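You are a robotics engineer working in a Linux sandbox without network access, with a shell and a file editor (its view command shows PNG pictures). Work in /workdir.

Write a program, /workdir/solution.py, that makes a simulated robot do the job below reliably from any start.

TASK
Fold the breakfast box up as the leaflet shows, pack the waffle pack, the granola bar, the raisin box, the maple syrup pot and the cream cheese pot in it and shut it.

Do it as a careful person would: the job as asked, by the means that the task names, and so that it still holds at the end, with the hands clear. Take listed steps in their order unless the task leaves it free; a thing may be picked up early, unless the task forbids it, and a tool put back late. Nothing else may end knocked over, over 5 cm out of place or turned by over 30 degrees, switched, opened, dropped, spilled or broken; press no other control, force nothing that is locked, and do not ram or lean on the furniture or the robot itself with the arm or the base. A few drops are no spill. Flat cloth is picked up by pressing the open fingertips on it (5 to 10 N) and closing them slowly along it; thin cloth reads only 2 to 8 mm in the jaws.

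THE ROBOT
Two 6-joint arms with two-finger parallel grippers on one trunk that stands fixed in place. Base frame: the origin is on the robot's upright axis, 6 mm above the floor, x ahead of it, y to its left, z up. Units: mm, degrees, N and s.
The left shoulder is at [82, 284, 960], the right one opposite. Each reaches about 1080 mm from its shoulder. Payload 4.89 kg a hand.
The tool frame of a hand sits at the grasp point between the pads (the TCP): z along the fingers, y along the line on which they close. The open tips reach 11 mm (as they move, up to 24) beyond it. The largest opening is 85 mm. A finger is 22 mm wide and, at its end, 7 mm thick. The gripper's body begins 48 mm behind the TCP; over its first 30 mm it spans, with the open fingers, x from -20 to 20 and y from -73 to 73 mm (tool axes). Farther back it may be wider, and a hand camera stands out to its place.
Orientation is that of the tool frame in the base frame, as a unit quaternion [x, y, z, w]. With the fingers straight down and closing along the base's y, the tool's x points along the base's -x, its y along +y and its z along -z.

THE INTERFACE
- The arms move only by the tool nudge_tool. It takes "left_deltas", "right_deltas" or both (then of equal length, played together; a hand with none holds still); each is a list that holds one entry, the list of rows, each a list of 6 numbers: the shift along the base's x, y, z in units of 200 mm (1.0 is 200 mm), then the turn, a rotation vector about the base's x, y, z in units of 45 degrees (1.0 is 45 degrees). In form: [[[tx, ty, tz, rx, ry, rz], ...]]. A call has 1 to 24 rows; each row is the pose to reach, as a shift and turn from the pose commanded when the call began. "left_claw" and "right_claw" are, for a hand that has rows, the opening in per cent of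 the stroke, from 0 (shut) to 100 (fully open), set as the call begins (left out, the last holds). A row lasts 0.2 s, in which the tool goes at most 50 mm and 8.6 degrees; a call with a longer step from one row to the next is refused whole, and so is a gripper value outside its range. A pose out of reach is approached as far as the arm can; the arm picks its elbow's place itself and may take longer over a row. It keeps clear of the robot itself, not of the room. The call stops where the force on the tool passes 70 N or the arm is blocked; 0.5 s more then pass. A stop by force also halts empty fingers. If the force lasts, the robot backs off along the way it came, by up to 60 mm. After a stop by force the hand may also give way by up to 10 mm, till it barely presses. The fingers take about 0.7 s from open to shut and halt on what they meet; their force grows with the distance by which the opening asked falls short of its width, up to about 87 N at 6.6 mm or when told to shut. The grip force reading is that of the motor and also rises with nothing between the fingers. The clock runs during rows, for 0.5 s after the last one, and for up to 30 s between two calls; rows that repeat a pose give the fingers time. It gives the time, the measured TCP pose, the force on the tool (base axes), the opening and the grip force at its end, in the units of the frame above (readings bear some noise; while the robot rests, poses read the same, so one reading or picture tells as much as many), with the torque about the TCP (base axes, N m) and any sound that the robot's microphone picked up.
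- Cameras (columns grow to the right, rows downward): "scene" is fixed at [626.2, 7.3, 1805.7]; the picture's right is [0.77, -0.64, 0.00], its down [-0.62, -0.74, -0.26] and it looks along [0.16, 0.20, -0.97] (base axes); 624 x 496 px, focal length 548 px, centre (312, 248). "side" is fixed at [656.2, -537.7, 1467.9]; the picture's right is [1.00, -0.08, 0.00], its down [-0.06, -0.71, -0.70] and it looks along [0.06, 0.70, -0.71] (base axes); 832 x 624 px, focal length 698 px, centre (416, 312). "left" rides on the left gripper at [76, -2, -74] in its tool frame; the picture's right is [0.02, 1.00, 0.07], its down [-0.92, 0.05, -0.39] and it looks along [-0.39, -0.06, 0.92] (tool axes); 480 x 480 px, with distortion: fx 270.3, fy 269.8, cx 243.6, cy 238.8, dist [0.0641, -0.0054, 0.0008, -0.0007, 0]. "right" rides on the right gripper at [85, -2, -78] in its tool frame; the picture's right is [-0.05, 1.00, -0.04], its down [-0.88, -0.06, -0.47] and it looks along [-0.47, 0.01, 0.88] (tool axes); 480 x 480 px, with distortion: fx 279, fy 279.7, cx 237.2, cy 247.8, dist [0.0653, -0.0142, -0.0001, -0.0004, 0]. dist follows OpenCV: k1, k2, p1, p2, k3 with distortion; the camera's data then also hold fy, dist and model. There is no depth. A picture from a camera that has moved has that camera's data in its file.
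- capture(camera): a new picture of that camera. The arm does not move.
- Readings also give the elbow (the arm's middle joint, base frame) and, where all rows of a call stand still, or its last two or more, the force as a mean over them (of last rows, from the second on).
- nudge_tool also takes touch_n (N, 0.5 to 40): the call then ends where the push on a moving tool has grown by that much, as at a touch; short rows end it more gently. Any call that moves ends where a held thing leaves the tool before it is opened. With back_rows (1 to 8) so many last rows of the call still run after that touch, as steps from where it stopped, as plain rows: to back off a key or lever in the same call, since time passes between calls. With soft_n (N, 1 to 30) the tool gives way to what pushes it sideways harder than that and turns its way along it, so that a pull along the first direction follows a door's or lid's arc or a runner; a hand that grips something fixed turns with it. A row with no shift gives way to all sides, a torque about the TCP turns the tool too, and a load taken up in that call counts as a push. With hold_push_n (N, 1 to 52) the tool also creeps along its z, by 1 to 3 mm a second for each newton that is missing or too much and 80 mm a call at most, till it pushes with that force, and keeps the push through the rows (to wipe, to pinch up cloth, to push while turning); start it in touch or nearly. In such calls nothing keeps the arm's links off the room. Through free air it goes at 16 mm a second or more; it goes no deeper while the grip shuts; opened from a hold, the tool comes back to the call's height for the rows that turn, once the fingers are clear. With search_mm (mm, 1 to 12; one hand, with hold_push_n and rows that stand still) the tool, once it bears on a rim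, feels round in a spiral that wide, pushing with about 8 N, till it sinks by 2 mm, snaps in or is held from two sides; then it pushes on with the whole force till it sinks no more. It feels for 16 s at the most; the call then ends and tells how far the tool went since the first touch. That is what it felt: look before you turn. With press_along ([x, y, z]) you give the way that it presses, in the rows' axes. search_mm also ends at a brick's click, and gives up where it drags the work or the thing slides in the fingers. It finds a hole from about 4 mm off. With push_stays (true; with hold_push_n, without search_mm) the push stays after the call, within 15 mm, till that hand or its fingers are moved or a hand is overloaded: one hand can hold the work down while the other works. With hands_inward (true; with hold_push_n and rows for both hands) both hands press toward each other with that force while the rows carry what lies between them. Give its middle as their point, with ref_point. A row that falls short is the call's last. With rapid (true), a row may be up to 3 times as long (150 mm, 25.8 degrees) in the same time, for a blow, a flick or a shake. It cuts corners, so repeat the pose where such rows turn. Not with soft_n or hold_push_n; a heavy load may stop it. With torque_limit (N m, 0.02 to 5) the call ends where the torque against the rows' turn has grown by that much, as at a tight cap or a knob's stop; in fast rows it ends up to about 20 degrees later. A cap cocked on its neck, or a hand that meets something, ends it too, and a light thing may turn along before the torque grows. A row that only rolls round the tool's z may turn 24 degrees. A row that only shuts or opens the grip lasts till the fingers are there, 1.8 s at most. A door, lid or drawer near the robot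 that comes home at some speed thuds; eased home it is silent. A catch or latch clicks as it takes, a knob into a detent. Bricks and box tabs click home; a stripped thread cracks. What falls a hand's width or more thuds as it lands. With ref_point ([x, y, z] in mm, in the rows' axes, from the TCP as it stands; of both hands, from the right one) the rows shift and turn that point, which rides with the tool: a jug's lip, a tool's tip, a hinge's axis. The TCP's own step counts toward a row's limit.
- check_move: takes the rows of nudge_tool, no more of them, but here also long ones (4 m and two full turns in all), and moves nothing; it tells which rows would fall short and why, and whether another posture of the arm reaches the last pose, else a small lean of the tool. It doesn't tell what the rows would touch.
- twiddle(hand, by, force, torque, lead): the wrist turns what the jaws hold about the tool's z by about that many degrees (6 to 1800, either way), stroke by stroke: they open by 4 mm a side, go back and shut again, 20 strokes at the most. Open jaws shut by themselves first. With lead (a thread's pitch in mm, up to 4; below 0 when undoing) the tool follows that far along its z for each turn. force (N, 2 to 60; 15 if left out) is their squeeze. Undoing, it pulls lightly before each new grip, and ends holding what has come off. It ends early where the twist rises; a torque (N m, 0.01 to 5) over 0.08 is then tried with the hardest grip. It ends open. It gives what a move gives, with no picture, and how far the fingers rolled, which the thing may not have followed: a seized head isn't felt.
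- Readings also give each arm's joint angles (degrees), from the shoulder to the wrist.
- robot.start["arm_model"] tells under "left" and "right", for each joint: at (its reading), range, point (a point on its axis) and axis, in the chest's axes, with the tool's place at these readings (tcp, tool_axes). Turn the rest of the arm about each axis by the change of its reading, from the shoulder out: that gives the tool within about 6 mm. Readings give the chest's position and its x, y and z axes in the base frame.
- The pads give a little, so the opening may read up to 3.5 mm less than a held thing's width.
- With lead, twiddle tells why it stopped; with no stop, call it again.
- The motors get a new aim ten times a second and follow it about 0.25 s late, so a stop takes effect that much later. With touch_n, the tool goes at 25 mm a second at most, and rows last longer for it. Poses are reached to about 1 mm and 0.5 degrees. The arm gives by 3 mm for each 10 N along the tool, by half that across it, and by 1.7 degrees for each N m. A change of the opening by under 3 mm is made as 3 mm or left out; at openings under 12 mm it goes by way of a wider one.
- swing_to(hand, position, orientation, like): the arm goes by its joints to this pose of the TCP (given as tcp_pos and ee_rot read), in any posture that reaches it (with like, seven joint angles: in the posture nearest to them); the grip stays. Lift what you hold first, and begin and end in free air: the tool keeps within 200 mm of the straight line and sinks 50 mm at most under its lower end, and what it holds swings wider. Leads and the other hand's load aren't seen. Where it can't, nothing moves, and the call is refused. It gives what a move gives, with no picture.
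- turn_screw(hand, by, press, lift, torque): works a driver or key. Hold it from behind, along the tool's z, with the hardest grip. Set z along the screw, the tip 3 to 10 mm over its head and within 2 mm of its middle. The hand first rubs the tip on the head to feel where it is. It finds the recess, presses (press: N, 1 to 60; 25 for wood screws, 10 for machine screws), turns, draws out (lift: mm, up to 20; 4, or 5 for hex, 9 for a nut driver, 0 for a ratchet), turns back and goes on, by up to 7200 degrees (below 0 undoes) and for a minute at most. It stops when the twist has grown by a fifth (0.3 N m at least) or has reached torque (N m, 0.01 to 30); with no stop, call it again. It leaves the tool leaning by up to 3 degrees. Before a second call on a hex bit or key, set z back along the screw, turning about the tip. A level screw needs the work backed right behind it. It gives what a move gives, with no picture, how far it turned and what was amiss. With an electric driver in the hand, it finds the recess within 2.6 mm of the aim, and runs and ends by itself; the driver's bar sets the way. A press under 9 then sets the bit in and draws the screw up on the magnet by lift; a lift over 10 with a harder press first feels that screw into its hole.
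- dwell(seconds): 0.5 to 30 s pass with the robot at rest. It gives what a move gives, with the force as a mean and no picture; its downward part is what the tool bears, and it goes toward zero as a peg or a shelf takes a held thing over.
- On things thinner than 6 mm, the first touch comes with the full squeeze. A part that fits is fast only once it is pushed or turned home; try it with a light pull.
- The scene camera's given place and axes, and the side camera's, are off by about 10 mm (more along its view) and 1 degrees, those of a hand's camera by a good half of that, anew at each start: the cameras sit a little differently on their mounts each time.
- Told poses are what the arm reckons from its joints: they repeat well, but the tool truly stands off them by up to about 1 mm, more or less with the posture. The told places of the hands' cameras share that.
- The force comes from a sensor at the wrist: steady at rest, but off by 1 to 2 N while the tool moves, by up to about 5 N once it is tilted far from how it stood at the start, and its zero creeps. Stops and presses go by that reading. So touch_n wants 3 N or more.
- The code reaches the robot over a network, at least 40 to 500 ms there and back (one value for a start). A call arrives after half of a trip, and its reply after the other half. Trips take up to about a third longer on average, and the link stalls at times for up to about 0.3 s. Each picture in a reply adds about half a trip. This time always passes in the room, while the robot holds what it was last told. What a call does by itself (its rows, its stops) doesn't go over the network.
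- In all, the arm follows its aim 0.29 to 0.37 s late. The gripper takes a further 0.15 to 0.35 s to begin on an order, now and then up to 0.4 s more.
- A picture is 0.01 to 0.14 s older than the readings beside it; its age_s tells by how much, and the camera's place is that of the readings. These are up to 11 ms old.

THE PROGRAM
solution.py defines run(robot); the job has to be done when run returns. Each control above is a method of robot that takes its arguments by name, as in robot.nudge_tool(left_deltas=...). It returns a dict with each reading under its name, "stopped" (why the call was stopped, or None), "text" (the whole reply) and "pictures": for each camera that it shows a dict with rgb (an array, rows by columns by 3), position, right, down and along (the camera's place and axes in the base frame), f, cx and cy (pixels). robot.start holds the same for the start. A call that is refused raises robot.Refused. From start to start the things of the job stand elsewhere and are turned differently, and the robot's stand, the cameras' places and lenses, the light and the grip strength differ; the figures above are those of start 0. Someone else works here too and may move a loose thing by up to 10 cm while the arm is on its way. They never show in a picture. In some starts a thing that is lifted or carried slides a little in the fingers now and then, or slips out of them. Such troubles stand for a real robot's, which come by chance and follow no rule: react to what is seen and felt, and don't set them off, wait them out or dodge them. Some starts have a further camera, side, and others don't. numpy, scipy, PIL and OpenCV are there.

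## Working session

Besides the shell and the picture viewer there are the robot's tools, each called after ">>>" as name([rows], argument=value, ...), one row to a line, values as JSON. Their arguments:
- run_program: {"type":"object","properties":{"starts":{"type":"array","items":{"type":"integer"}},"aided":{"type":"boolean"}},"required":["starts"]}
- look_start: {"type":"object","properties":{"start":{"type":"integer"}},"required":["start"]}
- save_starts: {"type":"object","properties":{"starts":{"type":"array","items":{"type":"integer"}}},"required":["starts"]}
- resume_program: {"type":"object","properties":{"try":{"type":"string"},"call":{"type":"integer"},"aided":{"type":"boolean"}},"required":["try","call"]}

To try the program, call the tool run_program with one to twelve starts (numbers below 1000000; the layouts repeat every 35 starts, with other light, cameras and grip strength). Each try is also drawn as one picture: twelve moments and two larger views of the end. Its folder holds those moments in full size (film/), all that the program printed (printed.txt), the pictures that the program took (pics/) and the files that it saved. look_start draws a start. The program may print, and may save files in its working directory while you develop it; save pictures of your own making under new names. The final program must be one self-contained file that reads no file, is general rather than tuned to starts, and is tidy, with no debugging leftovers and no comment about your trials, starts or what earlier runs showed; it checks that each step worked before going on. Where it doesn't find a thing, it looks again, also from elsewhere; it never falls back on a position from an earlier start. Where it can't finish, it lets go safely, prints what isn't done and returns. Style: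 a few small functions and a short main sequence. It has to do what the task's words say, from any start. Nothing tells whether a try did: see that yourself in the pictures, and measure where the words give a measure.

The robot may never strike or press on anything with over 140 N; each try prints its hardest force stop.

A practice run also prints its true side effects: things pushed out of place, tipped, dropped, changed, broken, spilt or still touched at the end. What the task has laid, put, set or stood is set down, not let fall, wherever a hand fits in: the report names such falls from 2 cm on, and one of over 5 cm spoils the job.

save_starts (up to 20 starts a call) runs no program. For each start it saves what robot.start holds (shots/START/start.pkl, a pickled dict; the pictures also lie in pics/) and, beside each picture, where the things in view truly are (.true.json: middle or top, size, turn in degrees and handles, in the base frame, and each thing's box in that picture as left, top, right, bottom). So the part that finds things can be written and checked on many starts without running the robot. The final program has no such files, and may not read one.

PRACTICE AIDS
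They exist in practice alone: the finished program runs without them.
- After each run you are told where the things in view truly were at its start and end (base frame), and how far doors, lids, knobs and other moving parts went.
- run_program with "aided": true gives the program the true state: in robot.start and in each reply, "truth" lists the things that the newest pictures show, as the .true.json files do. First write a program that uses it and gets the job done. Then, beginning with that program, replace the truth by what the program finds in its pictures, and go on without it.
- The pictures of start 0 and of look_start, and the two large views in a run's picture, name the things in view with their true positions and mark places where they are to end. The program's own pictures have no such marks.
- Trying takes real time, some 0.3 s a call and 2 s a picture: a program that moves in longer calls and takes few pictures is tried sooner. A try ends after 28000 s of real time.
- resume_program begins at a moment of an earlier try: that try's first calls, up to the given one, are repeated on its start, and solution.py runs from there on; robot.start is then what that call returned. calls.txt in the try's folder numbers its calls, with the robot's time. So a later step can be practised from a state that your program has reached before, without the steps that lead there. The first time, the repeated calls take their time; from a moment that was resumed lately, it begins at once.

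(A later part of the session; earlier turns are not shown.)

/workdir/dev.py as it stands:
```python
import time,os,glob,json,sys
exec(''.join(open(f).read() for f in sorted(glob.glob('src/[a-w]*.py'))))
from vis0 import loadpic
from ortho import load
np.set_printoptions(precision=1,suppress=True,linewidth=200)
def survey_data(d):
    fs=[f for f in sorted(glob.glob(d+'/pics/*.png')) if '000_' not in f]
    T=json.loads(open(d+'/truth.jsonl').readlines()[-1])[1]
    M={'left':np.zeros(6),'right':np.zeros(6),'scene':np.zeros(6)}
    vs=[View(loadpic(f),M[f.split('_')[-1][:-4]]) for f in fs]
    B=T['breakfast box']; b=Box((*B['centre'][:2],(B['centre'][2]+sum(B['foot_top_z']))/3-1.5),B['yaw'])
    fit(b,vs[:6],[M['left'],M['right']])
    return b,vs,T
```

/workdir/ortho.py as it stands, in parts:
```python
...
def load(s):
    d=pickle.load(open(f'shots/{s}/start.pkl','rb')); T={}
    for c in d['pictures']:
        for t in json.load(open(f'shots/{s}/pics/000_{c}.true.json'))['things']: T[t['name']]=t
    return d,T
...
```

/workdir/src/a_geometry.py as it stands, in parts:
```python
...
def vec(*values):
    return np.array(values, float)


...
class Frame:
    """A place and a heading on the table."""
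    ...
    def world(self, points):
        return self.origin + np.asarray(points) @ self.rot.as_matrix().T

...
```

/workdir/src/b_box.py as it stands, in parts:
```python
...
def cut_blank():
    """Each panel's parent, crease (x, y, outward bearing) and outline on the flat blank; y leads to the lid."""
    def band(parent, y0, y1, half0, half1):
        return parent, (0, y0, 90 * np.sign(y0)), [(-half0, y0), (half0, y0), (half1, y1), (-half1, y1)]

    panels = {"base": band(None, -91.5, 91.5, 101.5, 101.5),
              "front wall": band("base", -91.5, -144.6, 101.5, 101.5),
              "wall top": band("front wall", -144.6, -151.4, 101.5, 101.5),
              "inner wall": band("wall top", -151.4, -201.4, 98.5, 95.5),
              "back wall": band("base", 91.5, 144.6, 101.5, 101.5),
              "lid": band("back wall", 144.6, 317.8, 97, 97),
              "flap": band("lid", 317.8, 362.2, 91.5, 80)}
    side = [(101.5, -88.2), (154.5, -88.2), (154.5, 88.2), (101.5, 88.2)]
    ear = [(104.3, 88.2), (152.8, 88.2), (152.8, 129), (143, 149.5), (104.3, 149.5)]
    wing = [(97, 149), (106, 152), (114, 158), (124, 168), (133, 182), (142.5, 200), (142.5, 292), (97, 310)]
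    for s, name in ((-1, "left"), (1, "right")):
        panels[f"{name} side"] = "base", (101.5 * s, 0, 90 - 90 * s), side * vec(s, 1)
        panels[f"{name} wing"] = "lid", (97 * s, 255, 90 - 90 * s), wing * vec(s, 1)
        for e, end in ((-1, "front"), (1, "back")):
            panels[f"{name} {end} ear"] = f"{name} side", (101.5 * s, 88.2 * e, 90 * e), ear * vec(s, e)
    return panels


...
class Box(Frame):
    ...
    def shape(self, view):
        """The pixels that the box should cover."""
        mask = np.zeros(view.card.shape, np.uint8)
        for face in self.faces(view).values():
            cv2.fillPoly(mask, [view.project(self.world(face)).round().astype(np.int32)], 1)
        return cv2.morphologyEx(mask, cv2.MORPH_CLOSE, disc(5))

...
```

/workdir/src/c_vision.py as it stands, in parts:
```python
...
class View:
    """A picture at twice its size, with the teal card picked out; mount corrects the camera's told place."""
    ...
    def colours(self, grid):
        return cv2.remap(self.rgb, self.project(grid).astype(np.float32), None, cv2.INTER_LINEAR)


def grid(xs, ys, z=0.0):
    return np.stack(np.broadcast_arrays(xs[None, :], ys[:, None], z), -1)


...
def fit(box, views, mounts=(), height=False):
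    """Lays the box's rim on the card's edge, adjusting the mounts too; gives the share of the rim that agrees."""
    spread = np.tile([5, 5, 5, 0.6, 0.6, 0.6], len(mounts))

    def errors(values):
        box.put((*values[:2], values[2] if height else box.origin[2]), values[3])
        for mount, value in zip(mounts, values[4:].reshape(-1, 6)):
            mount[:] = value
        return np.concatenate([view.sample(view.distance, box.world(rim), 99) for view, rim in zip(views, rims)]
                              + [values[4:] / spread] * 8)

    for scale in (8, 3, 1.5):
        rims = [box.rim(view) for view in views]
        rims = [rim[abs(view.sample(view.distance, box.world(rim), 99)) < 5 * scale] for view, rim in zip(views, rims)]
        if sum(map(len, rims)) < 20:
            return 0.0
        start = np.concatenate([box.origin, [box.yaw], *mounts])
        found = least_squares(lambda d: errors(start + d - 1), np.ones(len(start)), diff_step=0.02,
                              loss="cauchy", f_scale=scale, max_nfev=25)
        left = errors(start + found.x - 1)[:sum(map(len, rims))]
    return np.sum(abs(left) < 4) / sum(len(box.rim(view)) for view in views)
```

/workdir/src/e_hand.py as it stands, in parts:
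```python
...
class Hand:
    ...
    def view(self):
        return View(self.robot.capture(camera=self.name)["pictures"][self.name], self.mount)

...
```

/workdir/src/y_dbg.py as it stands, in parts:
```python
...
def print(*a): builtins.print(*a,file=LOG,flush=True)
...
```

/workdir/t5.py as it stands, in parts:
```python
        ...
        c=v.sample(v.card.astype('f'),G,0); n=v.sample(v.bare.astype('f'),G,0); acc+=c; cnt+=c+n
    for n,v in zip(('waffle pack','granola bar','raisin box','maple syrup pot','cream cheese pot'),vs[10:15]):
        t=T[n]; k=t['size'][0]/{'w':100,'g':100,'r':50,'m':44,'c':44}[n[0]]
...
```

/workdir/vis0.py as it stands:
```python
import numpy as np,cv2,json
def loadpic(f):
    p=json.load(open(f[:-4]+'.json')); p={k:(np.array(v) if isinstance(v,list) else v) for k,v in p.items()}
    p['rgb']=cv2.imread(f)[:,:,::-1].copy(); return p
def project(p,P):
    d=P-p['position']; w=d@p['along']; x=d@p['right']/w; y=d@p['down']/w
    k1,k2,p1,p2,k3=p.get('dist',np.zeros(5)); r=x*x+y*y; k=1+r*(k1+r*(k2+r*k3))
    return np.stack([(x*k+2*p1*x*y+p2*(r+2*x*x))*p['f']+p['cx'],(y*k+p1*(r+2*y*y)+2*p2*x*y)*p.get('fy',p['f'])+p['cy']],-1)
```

View /workdir/v/a.png

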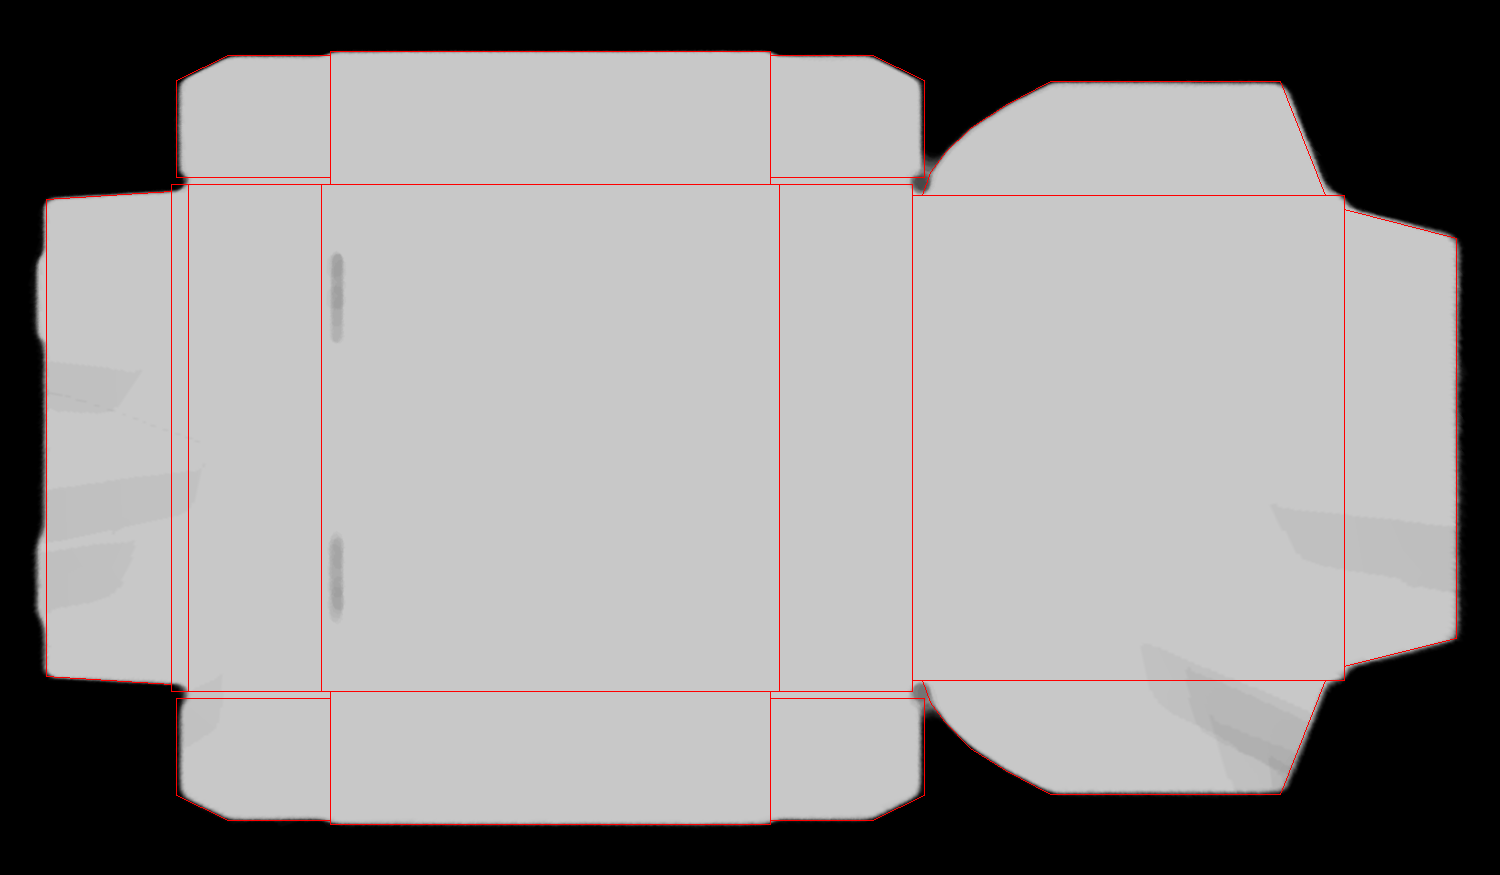

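View /workdir/v/b.png

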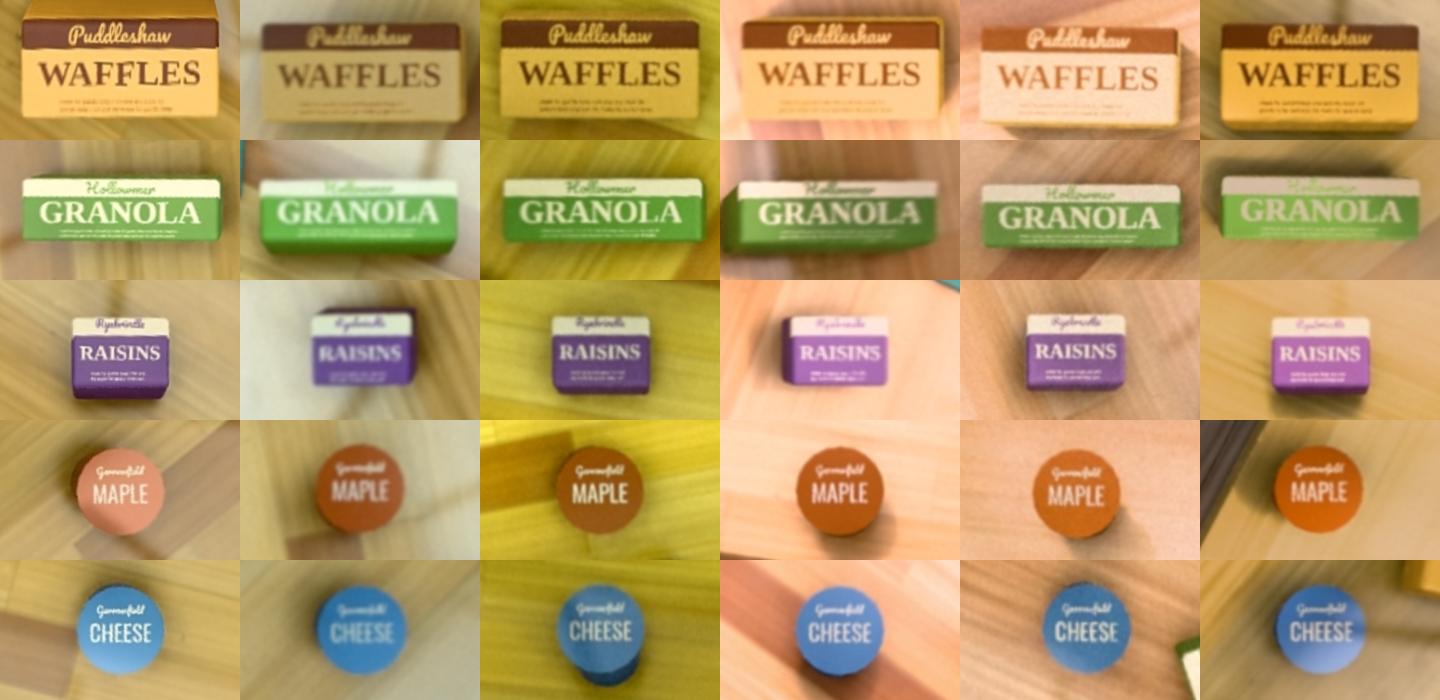

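```bash
cd /workdir && python3 - <<'EOF'
s=open('src/b_box.py').read()
s=s.replace('-144.6, -151.4, 101.5, 101.5','-144.6, -151.4, 98.5, 98.5').replace('-201.4, 98.5, 95.5','-202.6, 98.5, 95.5').replace('362.2, 91.5, 80','362.6, 92.5, 80.5')
s=s.replace('(152.8, 129), (143, 149.5), (104.3, 149.5)','(152.8, 128), (143, 148), (104.3, 148)')
s=s.replace('(97, 149), (106, 152), (114, 158), (124, 168), (133, 182), (142.5, 200), (142.5, 292), (97, 310)','(97, 149), (106, 152.5), (114, 158.5), (124, 169), (133, 183), (142, 200), (142, 293), (97, 311.5)')
open('src/b_box.py','w').write(s)
s=open('src/c_vision.py').read()
s=s.replace('[5, 5, 5, 0.6, 0.6, 0.6]','[5, 5, 10, 0.6, 0.6, 0.6]')
open('src/c_vision.py','w').write(s)
EOF
cat > src/d_food.py <<'EOF'
# ---------------------------------------------------------------- the food

BROWN, CREAM = (105, 55, 25), (235, 225, 200)
FOOD = {    # usual size, word on the label, its letters' height, the label's colour and its ink
    "waffle pack": ((100, 50, 20), "WAFFLES", 13, (230, 175, 70), BROWN),
    "granola bar": ((100, 32, 18), "GRANOLA", 12, (75, 150, 50), CREAM),
    "raisin box": ((50, 36, 18), "RAISINS", 7, (105, 55, 140), CREAM),
    "maple syrup pot": ((44, 44, 19), "MAPLE", 10, (175, 80, 25), CREAM),
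    "cream cheese pot": ((44, 44, 19), "CHEESE", 10, (65, 125, 190), CREAM)}


class Item(Frame):
    """A piece of food: the middle of its top, the way its label reads, its size and how well it was seen."""

    def __init__(self, name):
        super().__init__((0, 0, 0))
        self.name, self.usual, self.round = name, vec(*FOOD[name][0]), name.endswith("pot")
        self.size, self.match = self.usual, 0.0

    def label(self, step):
        """The label, drawn with so many millimetres to a pixel."""
        (length, width, _), word, letters, colour, ink = FOOD[self.name]
        image, text = np.zeros((4 * width, 4 * length), np.float32), np.zeros((100, 500), np.uint8)

        def patch(half, top, height):
            return image[int(4 * top):int(4 * (top + height)), int(2 * length - 4 * half):int(2 * length + 4 * half)]

        if self.round:
            patch(12, 10, 4)[:] = 0.5
        else:
            patch(length / 2, 0, 0.28 * width)[:] = 1
            patch(0.55 * width if length > 60 else 12, 0.09 * width, 0.14 * width)[:] = 0.6
        cv2.putText(text, word, (10, 80), cv2.FONT_HERSHEY_SIMPLEX if self.round else cv2.FONT_HERSHEY_TRIPLEX, 2.5, 1, 7)
        x, y, w, h = cv2.boundingRect(text)
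        line = patch(14.7 if self.round else 0.41 * length, 0.53 * width - letters / 2, letters)
        line[:] = cv2.resize(text[y:y + h, x:x + w], line.shape[::-1])
        image = cv2.resize(cv2.GaussianBlur(image, (0, 0), 2 + 2 * step), (length // step, width // step))
        return (colour + image[..., None] * (vec(*ink) - colour)).astype(np.float32)

    def candidates(self, view, middle, span, count):
        """The places round a spot on the table that look most like the label."""
        label, steps, found = self.label(2), np.arange(-span, span + 1, 2.0), []
        label = label[4:-4, 2:-2] if self.round else label[1:-1, 1:-1]
        for yaw in range(0, 90, 6):
            points = Frame(middle + self.usual[2] * Z, yaw).world(grid(steps, -steps))
            image = cv2.GaussianBlur(view.colours(points), (0, 0), 0.6)
            image[::2, ::2] += 25       # keeps plain ground from matching anything
            for quarter in range(4):
                turned = np.ascontiguousarray(np.rot90(label, quarter))
                _, score, _, (u, v) = cv2.minMaxLoc(cv2.matchTemplate(image, turned, cv2.TM_CCOEFF_NORMED))
                found.append((score, points[v:v + len(turned), u:u + len(turned[0])].mean((0, 1)), yaw + 90 * quarter))
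        best = []
        for entry in sorted(found, key=lambda entry: -entry[0]):
            if all(np.linalg.norm(entry[1] - other[1]) > 20 for other in best):
                best.append(entry)
        return best[:count]

    def measure(self, view, place, yaw):
        """Fits the label closely, from a rough place and heading of the top."""
        label, (length, width, _) = self.label(1), self.usual
        points = grid(np.arange(length) - (length - 1) / 2, (width - 1) / 2 - np.arange(width))
        inside = np.linalg.norm(points, axis=-1) < length / 2 - 1 if self.round else np.all(abs(points) < self.usual / 2 - 1, -1)
        wanted = label[inside] - label[inside].mean(0)

        def mismatch(values):
            seen = cv2.GaussianBlur(view.colours(Frame((*values[:2], place[2]), values[2]).world(points * values[3] / 100)), (0, 0), 0.8)
            seen = seen[inside] - seen[inside].mean(0)
            return -np.sum(seen * wanted) / np.sqrt((np.sum(seen ** 2) + 50 * seen.size) * np.sum(wanted ** 2))

        start = vec(*place[:2], yaw, 100)
        found = minimize(mismatch, start, method="Nelder-Mead", bounds=list(zip(start - 12, start + 12)),
                         options={"initial_simplex": start + 3 * np.eye(5, 4) - 1, "xatol": 0.1, "fatol": 1e-3})
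        return -found.fun, vec(*found.x[:2], place[2]), found.x[2], found.x[3] / 100


EOF
cat > t6.py <<'EOF'
from dev import *
for d in sorted(glob.glob('runs/031*')):
    b,vs,T=survey_data(d); z=b.origin[2]; print(d)
    for n,v in zip(FOOD,vs[10:15]):
        it=Item(n); t=T[n]; c=vec(*t['centre'][:2],z); o=[]
        for w,mid,span in [(vs[6],vec(850,-200,z),330)]+[(x,vec(850,-200,z),330) for x in vs[15:]]+[(v,c,130)]:
            t0=time.time(); cs=it.candidates(w,mid,span,8); t0=time.time()-t0
            ok=[x[0] for x in cs if np.linalg.norm((x[1]-c)[:2])<35]; no=[x[0] for x in cs if np.linalg.norm((x[1]-c)[:2])>=35]
            o.append(f"{max(ok+[0]):.2f}/{max(no+[0]):.2f}")
        ms=[it.measure(v,*x[1:]) for x in cs[:2]]; m=ms[0]
        print(' ',n[:6],*o,f"fine {m[0]:.2f}",(m[1]-c)[:2],f"{(m[2]-t['yaw']+180)%360-180:.0f} {m[3]*it.usual[0]-t['size'][0]:.1f}",[round(float(x[0]),2) for x in ms[1:]])
print(t0)
cv2.imwrite('v/a.png',cv2.resize(np.vstack([np.pad(Item(n).label(1),((2,2),(0,100-FOOD[n][0][0]),(0,0))) for n in FOOD])[:,:,::-1].astype('uint8'),None,fx=2,fy=2))
EOF
python3 t6.py
```

```text
runs/031_start15
  waffle 0.00/0.73 0.78/0.72 0.84/0.62 fine 0.88 [-2.9 -0.1] 0 -2.5 [0.61]
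  granol 0.85/0.69 0.85/0.72 0.84/0.60 fine 0.92 [-2.4 -0.2] -0 -2.1 [0.61]
  raisin 0.87/0.81 0.89/0.81 0.86/0.70 fine 0.92 [-2.6 -0.5] -0 -1.3 [0.73]
  maple  0.66/0.70 0.82/0.68 0.66/0.50 fine 0.78 [-2.4 -0.1] 1 -2.7 [0.44]
  cream  0.69/0.64 0.70/0.62 0.60/0.60 fine 0.48 [-90.9  98.7] 165 2.9 [0.66]
runs/031_start2
  waffle 0.74/0.75 0.72/0.74 0.76/0.70 fine 0.86 [-0.8  0.8] 0 -1.8 [0.7]
  granol 0.82/0.67 0.82/0.68 0.84/0.64 fine 0.92 [-0.1  1.4] 0 -2.1 [0.62]
  raisin 0.00/0.82 0.87/0.82 0.83/0.71 fine 0.94 [-0.6  0.1] 1 -1.4 [0.79]
  maple  0.71/0.66 0.75/0.69 0.72/0.59 fine 0.88 [0.8 1.1] 1 -1.8 [0.49]
  cream  0.62/0.63 0.61/0.63 0.54/0.60 fine 0.48 [65.5 57.2] 70 8.2 [0.42]
runs/031_start21
  waffle 0.80/0.74 0.77/0.65 fine 0.85 [-0.2  0.2] -0 -2.6 [0.71]
  granol 0.88/0.68 0.86/0.62 fine 0.90 [ 0.5 -0. ] 0 -1.8 [0.63]
  raisin 0.83/0.82 0.87/0.72 fine 0.92 [-0.1 -0.4] 0 -1.9 [0.77]
  maple  0.86/0.63 0.78/0.60 fine 0.91 [0.  0.4] 2 -2.2 [0.54]
  cream  0.65/0.62 0.73/0.59 fine 0.81 [ 0.7 -1. ] 0 -1.7 [0.5]
runs/031_start25
  waffle 0.79/0.75 0.76/0.72 0.77/0.66 fine 0.82 [-0.3  0.5] 0 -1.3 [0.65]
  granol 0.73/0.71 0.81/0.70 0.79/0.63 fine 0.84 [-0.4 -0.3] 1 -1.6 [0.65]
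  raisin 0.81/0.84 0.76/0.82 0.78/0.81 fine 0.82 [-70.2 -87. ] -112 5.6 [0.91]
  maple  0.86/0.65 0.80/0.71 0.85/0.52 fine 0.90 [-0.7 -0.7] 1 -2.2 [0.4]
  cream  0.72/0.63 0.74/0.66 0.73/0.56 fine 0.80 [-0.7 -0.1] 0 -1.6 [0.49]
runs/031_start33
  waffle 0.00/0.79 0.00/0.74 0.68/0.72 fine 0.73 [-62.1  77.7] -163 15.9 [0.73]
  granol 0.85/0.77 0.80/0.73 0.84/0.65 fine 0.91 [-1.7  2.2] 0 -3.0 [0.66]
  raisin 0.88/0.85 0.87/0.80 0.86/0.74 fine 0.91 [-1.5  1.4] 0 -0.9 [0.78]
  maple  0.00/0.61 0.80/0.61 0.79/0.54 fine 0.89 [-1.   0.9] 0 -1.6 [0.45]
  cream  0.55/0.61 0.66/0.60 0.64/0.52 fine 0.78 [-1.8  2.6] 1 -1.1 [0.4]
runs/031_start5
  waffle 0.84/0.79 0.83/0.72 0.85/0.66 fine 0.89 [-0.6 -0.7] -0 -2.8 [0.68]
  granol 0.78/0.71 0.77/0.71 0.80/0.67 fine 0.83 [-1.3  0.3] -0 -4.0 [0.67]
  raisin 0.82/0.84 0.78/0.79 0.86/0.80 fine 0.90 [-1.  -0.6] 0 -2.7 [0.8]
  maple  0.76/0.65 0.78/0.62 0.83/0.64 fine 0.86 [0.3 0.9] 2 -2.0 [0.59]
  cream  0.70/0.65 0.63/0.64 0.42/0.66 fine 0.60 [  4.  140.5] 169 -5.9 [0.54]
0.16615724563598633
```

```bash
cd /workdir && python3 - <<'EOF'
s=open('src/d_food.py').read()
a=s.index("    def candidates(")
s=s[:a]+'''    def likeness(self, image, label, step):
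        """How well each place in an image matches the label: in its fine print, its broad pattern and its tint."""
        def fine(picture):
            return picture - cv2.GaussianBlur(picture, (0, 0), 3 / step)

        def correlate(seen, wanted):
            seen = cv2.GaussianBlur(seen, (0, 0), 0.7)
            seen[::2, ::2] += 12        # keeps plain ground from matching anything
            return cv2.matchTemplate(seen, wanted, cv2.TM_CCOEFF_NORMED)

        rows, columns, _ = label.shape
        tint = cv2.blur(image - image.mean(-1, keepdims=True), (columns, rows), anchor=(0, 0))
        tint = tint[:len(image) - rows + 1, :len(image[0]) - columns + 1]
        wanted = label.mean((0, 1)) - label.mean()
        agreement = tint @ wanted / (np.linalg.norm(tint, axis=-1) * np.linalg.norm(wanted) + 1)
        return 0.7 * correlate(fine(image), fine(label)) + 0.3 * correlate(image, label) - 0.3 * np.maximum(0.8 - agreement, 0)

    def candidates(self, view, middle, span, count):
        """The places and headings round a spot on the table that look most like the label."""
        label, steps, found = self.label(2), np.arange(-span, span + 1, 2.0), []
        for yaw in range(0, 90, 6):
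            points = Frame(middle + self.usual[2] * Z, yaw).world(grid(steps, -steps))
            for quarter in range(4):
                turned = np.ascontiguousarray(np.rot90(label, quarter))
                _, score, _, (u, v) = cv2.minMaxLoc(self.likeness(view.colours(points), turned, 2))
                found.append((score, points[v:v + len(turned), u:u + len(turned[0])].mean((0, 1)), yaw + 90 * quarter))
        best = []
        for entry in sorted(found, key=lambda entry: -entry[0]):
            if all(np.linalg.norm(entry[1] - other[1]) > 20 for other in best):
                best.append(entry)
        return best[:count]

    def measure(self, view, place, yaw):
        """Fits the label closely, from a rough place and heading of the top."""
        label = self.label(1)
        rows, columns, _ = label.shape
        points = grid(np.arange(columns) - (columns - 1) / 2, (rows - 1) / 2 - np.arange(rows))

        def mismatch(values):
            seen = view.colours(Frame((*values[:2], place[2]), values[2]).world(points * values[3] / 100))
            return -self.likeness(seen, label, 1)[0, 0]

        start = vec(*place[:2], yaw, 100)
        found = minimize(mismatch, start, method="Nelder-Mead", bounds=list(zip(start - 12, start + 12)),
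                         options={"initial_simplex": start + 3 * np.eye(5, 4) - 1, "xatol": 0.1, "fatol": 1e-3})
        return -found.fun, vec(*found.x[:2], place[2]), found.x[2], found.x[3] / 100


'''
s=s.replace('''        return (colour + image[..., None]''','''        rows, columns = (6 // step, 4 // step) if self.round else (2 // step, 2 // step)
        return (colour + image[rows:-rows, columns:-columns, None]''')
s=s.replace("(6 // step, 4 // step)","(8 // step, 6 // step)")
open('src/d_food.py','w').write(s)
EOF
python3 t6.py
```

```text
runs/031_start15
  waffle 0.00/0.58 0.58/0.49 0.69/0.32 fine 0.76 [-2.9  0.1] 0 -1.9 [0.44]
  granol 0.66/0.46 0.60/0.49 0.66/0.37 fine 0.85 [-2.3 -0.2] -0 -2.3 [0.41]
  raisin 0.78/0.32 0.78/0.22 0.78/0.16 fine 0.86 [-2.5 -0.6] -0 0.2 [0.17]
  maple  0.56/0.55 0.74/0.53 0.57/0.38 fine 0.79 [-2.4 -0.1] 2 -1.4 [0.4]
  cream  0.67/0.27 0.65/0.31 0.70/0.00 fine 0.75 [-3.2  0.1] 0 0.5 []
runs/031_start2
  waffle 0.56/0.60 0.50/0.50 0.59/0.34 fine 0.74 [-1.   0.8] 0 -1.6 [0.4]
  granol 0.56/0.48 0.58/0.42 0.67/0.32 fine 0.85 [-0.1  1.6] 1 -2.1 [0.29]
  raisin 0.66/0.33 0.73/0.26 0.77/0.18 fine 0.87 [-0.7  0.3] 1 0.1 [0.46]
  maple  0.71/0.54 0.73/0.57 0.78/0.44 fine 0.85 [0.8 0.9] 1 -0.6 [0.38]
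  cream  0.65/0.28 0.66/0.33 0.60/0.19 fine 0.77 [0.7 1.1] 1 0.6 [0.18]
runs/031_start21
  waffle 0.63/0.57 0.62/0.32 fine 0.75 [-0.1  0.4] -0 -1.9 [0.44]
  granol 0.75/0.48 0.76/0.40 fine 0.84 [0.6 0. ] 0 -1.9 [0.4]
  raisin 0.69/0.30 0.79/0.05 fine 0.87 [-0.  -0.6] 0 -0.8 [0.13]
  maple  0.76/0.52 0.71/0.53 fine 0.87 [0.  0.5] 2 -1.6 [0.51]
  cream  0.53/0.34 0.65/0.00 fine 0.77 [ 0.6 -1. ] 1 0.4 []
runs/031_start25
  waffle 0.63/0.57 0.61/0.52 0.59/0.39 fine 0.71 [-0.5  0.5] -0 -1.6 [0.4]
  granol 0.47/0.48 0.64/0.46 0.57/0.23 fine 0.82 [-0.3 -0.2] 1 -1.9 [0.28]
  raisin 0.70/0.41 0.68/0.28 0.63/0.39 fine 0.86 [-0.3  0. ] -0 -1.4 [0.42]
  maple  0.80/0.51 0.71/0.50 0.78/0.42 fine 0.86 [-0.7 -0.9] 1 -1.1 [0.41]
  cream  0.70/0.35 0.65/0.35 0.67/0.00 fine 0.79 [-0.6 -0.4] 0 0.6 []
runs/031_start33
  waffle 0.51/0.61 0.55/0.60 0.51/0.54 fine 0.54 [-64.1  53.4] -163 0.9 [0.63]
  granol 0.65/0.43 0.64/0.41 0.68/0.26 fine 0.85 [-1.6  2.2] 0 -3.1 [0.26]
  raisin 0.81/0.41 0.80/0.47 0.81/0.17 fine 0.86 [-1.3  1.3] -0 -0.3 [0.17]
  maple  0.00/0.53 0.80/0.49 0.82/0.42 fine 0.85 [-1.1  0.8] 1 -0.8 [0.41]
  cream  0.56/0.00 0.61/0.00 0.68/0.00 fine 0.77 [-1.8  2.9] -0 0.9 []
runs/031_start5
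  waffle 0.65/0.60 0.64/0.48 0.70/0.29 fine 0.77 [-0.5 -0.8] -0 -2.1 [0.4]
  granol 0.66/0.47 0.59/0.37 0.72/0.27 fine 0.80 [-1.2  0.3] -0 -3.9 [0.27]
  raisin 0.68/0.38 0.67/0.24 0.74/0.29 fine 0.84 [-1.  -0.7] 0 -1.1 [0.29]
  maple  0.76/0.51 0.60/0.46 0.77/0.53 fine 0.85 [0.4 0.9] 2 -0.9 [0.46]
  cream  0.62/0.31 0.49/0.34 0.51/0.00 fine 0.67 [0.8 1.2] 0 1.4 []
0.43369412422180176Traceback (most recent call last):
  File "/workdir/t6.py", line 13, in <module>
    cv2.imwrite('v/a.png',cv2.resize(np.vstack([np.pad(Item(n).label(1),((2,2),(0,100-FOOD[n][0][0]),(0,0))) for n in FOOD])[:,:,::-1].astype('uint8'),None,fx=2,fy=2))
                                     ~~~~~~~~~^^^^^^^^^^^^^^^^^^^^^^^^^^^^^^^^^^^^^^^^^^^^^^^^^^^^^^^^^^^^^^^^^^^^^^^^^^^^^^
    return _nx.concatenate(arrs, 0, dtype=dtype, casting=casting)
           ~~~~~~~~~~~~~~~^^^^^^^^^^^^^^^^^^^^^^^^^^^^^^^^^^^^^^^
ValueError: all the input array dimensions except for the concatenation axis must match exactly, but along dimension 1, the array at index 0 has size 96 and the array at index 3 has size 88
```

View /workdir/v/a.png

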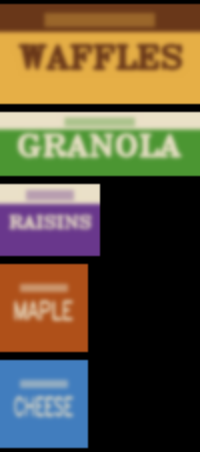

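```bash
cd /workdir && python3 - <<'EOF'
s=open('src/d_food.py').read()
a=s.index("    def likeness("); b=s.index("        best = []")
s=s[:a]+'''    def likeness(self, image, label, step):
        """How well each place in an image matches the label: as a whole, in its lettering and in its tint."""
        def detail(picture):
            return picture - cv2.GaussianBlur(picture, (0, 0), 5 / step)

        rows, columns, _ = label.shape
        seen, drawn = detail(cv2.GaussianBlur(image, (0, 0), 0.7)), detail(label)
        seen[::2, ::2] += 12        # keeps plain ground from matching anything
        whole, lettering = (cv2.matchTemplate(seen[top:], drawn[top:], cv2.TM_CCOEFF_NORMED) for top in (0, int(0.36 * rows)))
        tint = cv2.blur(image - image.mean(-1, keepdims=True), (columns, rows), anchor=(0, 0))[:len(whole), :len(whole[0])]
        wanted = label.mean((0, 1)) - label.mean()
        agreement = tint @ wanted / (np.linalg.norm(tint, axis=-1) * np.linalg.norm(wanted) + 1)
        return 0.3 * whole + 0.7 * np.minimum(whole, lettering + 0.1) - 0.5 * np.maximum(0.8 - agreement, 0)

    def candidates(self, view, middle, span, count):
        """The places and headings round a spot on the table that look most like the label."""
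        label, steps, found = self.label(2), np.arange(-span, span + 1, 2.0), []
        for yaw in range(0, 360, 4):
            scale = 1.035 if yaw % 8 else 0.965
            points = Frame(middle + self.usual[2] * Z, yaw).world(scale * grid(steps, -steps))
            _, score, _, (u, v) = cv2.minMaxLoc(self.likeness(view.colours(points), label, 2))
            found.append((score, points[v:v + len(label), u:u + len(label[0])].mean((0, 1)), yaw))
'''+s[b:]
s=s.replace("0.41 * length","0.402 * length")
open('src/d_food.py','w').write(s)
EOF
sed -i '$d' t6.py; python3 t6.py
```

```text
runs/031_start15
  waffle 0.00/0.48 0.64/0.45 0.75/0.30 fine 0.76 [-2.9  0.4] 0 -0.2 [0.28]
  granol 0.68/0.45 0.51/0.47 0.73/0.42 fine 0.83 [-2.5 -0.1] -0 -0.3 [0.34]
  raisin 0.71/0.00 0.78/0.00 0.76/0.00 fine 0.86 [-2.5 -0.6] -1 -0.1 []
  maple  0.00/0.68 0.76/0.62 0.61/0.52 fine 0.81 [-2.4 -0.1] 2 -1.4 [0.44]
  cream  0.75/0.32 0.65/0.40 0.75/0.00 fine 0.79 [-3.3  0.1] 0 0.3 []
runs/031_start2
  waffle 0.61/0.45 0.61/0.47 0.66/0.33 fine 0.74 [-1.2  0.9] 0 -0.3 [0.3]
  granol 0.53/0.46 0.66/0.43 0.65/0.34 fine 0.84 [-0.1  1.4] 0 -0.1 [0.3]
  raisin 0.70/0.00 0.70/0.00 0.79/0.00 fine 0.88 [-0.8  0.4] 0 0.5 [0.64]
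  maple  0.78/0.64 0.75/0.71 0.83/0.53 fine 0.87 [0.8 0.9] 1 -0.5 [0.46]
  cream  0.66/0.33 0.74/0.42 0.67/0.32 fine 0.79 [0.7 1.2] 1 0.4 [0.02]
runs/031_start21
  waffle 0.74/0.47 0.74/0.34 fine 0.75 [0.  0.6] 0 -0.2 [0.34]
  granol 0.65/0.46 0.69/0.42 fine 0.83 [ 0.4 -0. ] 0 0.1 [0.36]
  raisin 0.73/0.00 0.75/0.00 fine 0.88 [-0.1 -0.7] 0 -0.3 [-0.23]
  maple  0.82/0.65 0.76/0.64 fine 0.88 [-0.   0.4] 2 -1.5 [0.56]
  cream  0.63/0.31 0.69/0.00 fine 0.79 [ 0.7 -1.1] 1 -0.3 []
runs/031_start25
  waffle 0.61/0.46 0.59/0.46 0.56/0.28 fine 0.70 [-0.6  0.7] 0 -0.2 [0.28]
  granol 0.48/0.38 0.72/0.49 0.59/0.19 fine 0.83 [-0.1 -0.2] 0 0.1 [0.14]
  raisin 0.64/0.38 0.77/0.00 0.65/0.22 fine 0.87 [-0.2 -0. ] -0 -1.0 [0.17]
  maple  0.83/0.60 0.80/0.61 0.84/0.58 fine 0.87 [-0.7 -0.8] 1 -1.1 [0.52]
  cream  0.74/0.36 0.76/0.46 0.73/0.00 fine 0.81 [-0.6 -0.4] 0 0.2 []
runs/031_start33
  waffle 0.42/0.50 0.46/0.46 0.44/0.41 fine 0.62 [-2.1  0.5] -1 -2.1 [0.42]
  granol 0.67/0.37 0.57/0.34 0.58/0.29 fine 0.84 [-1.7  2.1] 0 -1.0 [0.31]
  raisin 0.79/0.29 0.74/0.37 0.78/0.10 fine 0.86 [-1.2  1.2] -0 0.0 [0.11]
  maple  0.00/0.60 0.83/0.61 0.84/0.53 fine 0.87 [-1.1  0.8] 1 -0.7 [0.44]
  cream  0.52/0.00 0.71/0.25 0.76/0.00 fine 0.79 [-1.9  3. ] 1 0.3 []
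runs/031_start5
  waffle 0.60/0.46 0.64/0.43 0.63/0.31 fine 0.76 [-0.6 -0.9] -0 -0.8 [0.38]
  granol 0.60/0.37 0.63/0.50 0.65/0.25 fine 0.80 [-1.1  0.4] -0 -1.7 [0.39]
  raisin 0.63/0.13 0.68/0.30 0.69/0.24 fine 0.84 [-1.1 -0.7] 0 -0.9 [0.18]
  maple  0.83/0.57 0.72/0.60 0.81/0.58 fine 0.87 [0.4 0.9] 2 -0.8 [0.52]
  cream  0.63/0.35 0.65/0.40 0.64/0.00 fine 0.76 [0.7 1.2] 0 1.4 []
0.5795607566833496
```

```bash
cd /workdir && python3 - <<'EOF'
s=open('src/d_food.py').read()
s=s.replace("seen, drawn = detail(cv2.GaussianBlur(image, (0, 0), 0.7)), detail(label)","seen, drawn = detail(cv2.GaussianBlur(image @ GREY, (0, 0), 0.7)), detail(label @ GREY)")
s=s.replace("tint = cv2.blur(image - image.mean(-1, keepdims=True),","tint = cv2.blur(image - (image @ GREY)[..., None],")
s=s.replace("BROWN, CREAM = (105, 55, 25), (235, 225, 200)","BROWN, CREAM, GREY = (105, 55, 25), (235, 225, 200), np.full(3, 1 / 3, np.float32)")
open('src/d_food.py','w').write(s)
EOF
python3 t6.py | grep -E 'waffle|maple'; cat > t7.py <<'EOF'
from dev import *
res={n:[] for n in FOOD}
for s in sorted(map(int,os.listdir('shots'))):
    d,T=load(s); v=View(d['pictures']['scene']); z=T['breakfast box']['centre'][2]
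    seen={t['name'] for t in json.load(open(f'shots/{s}/pics/000_scene.true.json'))['things']}
    for n in FOOD:
        if n not in seen: continue
        it=Item(n); c=vec(*T[n]['centre']); cs=sorted([it.measure(v,*x[1:]) for x in it.candidates(v,vec(850,-170,z),340,4)],key=lambda x:-x[0])
        ok=[x[0] for x in cs if np.linalg.norm((x[1]-c)[:2])<48]; no=[x[0] for x in cs if np.linalg.norm((x[1]-c)[:2])>=48]
        res[n].append((s,max(ok+[0]),max(no+[0])))
for n,r in res.items():
    r=np.array(r); print(n,len(r),'true',(100*np.percentile(r[:,1],[10,50])).round(),'false',(100*np.percentile(r[:,2],[50,100])).round(),[(int(a),int(100*b),int(100*c)) for a,b,c in r if b<c+.03])
EOF
python3 t7.py
```

```text
  waffle 0.00/0.50 0.68/0.46 0.76/0.32 fine 0.77 [-2.9  0.4] 0 -0.2 [0.28]
  maple  0.00/0.73 0.78/0.66 0.58/0.58 fine 0.80 [-2.4 -0.1] 2 -1.3 [0.49]
  waffle 0.64/0.47 0.64/0.48 0.69/0.35 fine 0.76 [-1.2  0.8] 0 -0.5 [0.34]
  maple  0.79/0.70 0.76/0.77 0.83/0.57 fine 0.88 [0.8 0.9] 1 -0.5 [0.49]
  waffle 0.75/0.48 0.75/0.42 fine 0.75 [0.  0.6] -0 -0.3 [0.42]
  maple  0.83/0.70 0.76/0.70 fine 0.88 [-0.   0.5] 2 -1.5 [0.61]
  waffle 0.66/0.50 0.67/0.48 0.61/0.30 fine 0.76 [-0.6  0.7] 0 -0.2 [0.27]
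  maple  0.83/0.65 0.80/0.65 0.85/0.62 fine 0.88 [-0.7 -0.8] 1 -1.1 [0.56]
  waffle 0.52/0.52 0.55/0.48 0.53/0.42 fine 0.74 [-2.1  0.5] -0 -2.0 [0.44]
  maple  0.62/0.65 0.84/0.64 0.85/0.59 fine 0.87 [-1.1  0.8] 1 -0.7 [0.49]
  waffle 0.61/0.49 0.67/0.45 0.63/0.32 fine 0.76 [-0.6 -0.9] -0 -0.8 [0.39]
  maple  0.82/0.63 0.72/0.63 0.80/0.64 fine 0.87 [0.4 0.9] 2 -0.9 [0.57]
waffle pack 55 true [71. 75.] false [45. 51.] []
granola bar 55 true [70. 78.] false [41. 50.] []
raisin box 55 true [83. 87.] false [25. 60.] []
maple syrup pot 55 true [79. 83.] false [63. 69.] [(23, 0, 64)]
cream cheese pot 55 true [65. 79.] false [42. 59.] [(0, 46, 43), (27, 0, 51), (35, 0, 53), (70, 0, 41)]
```

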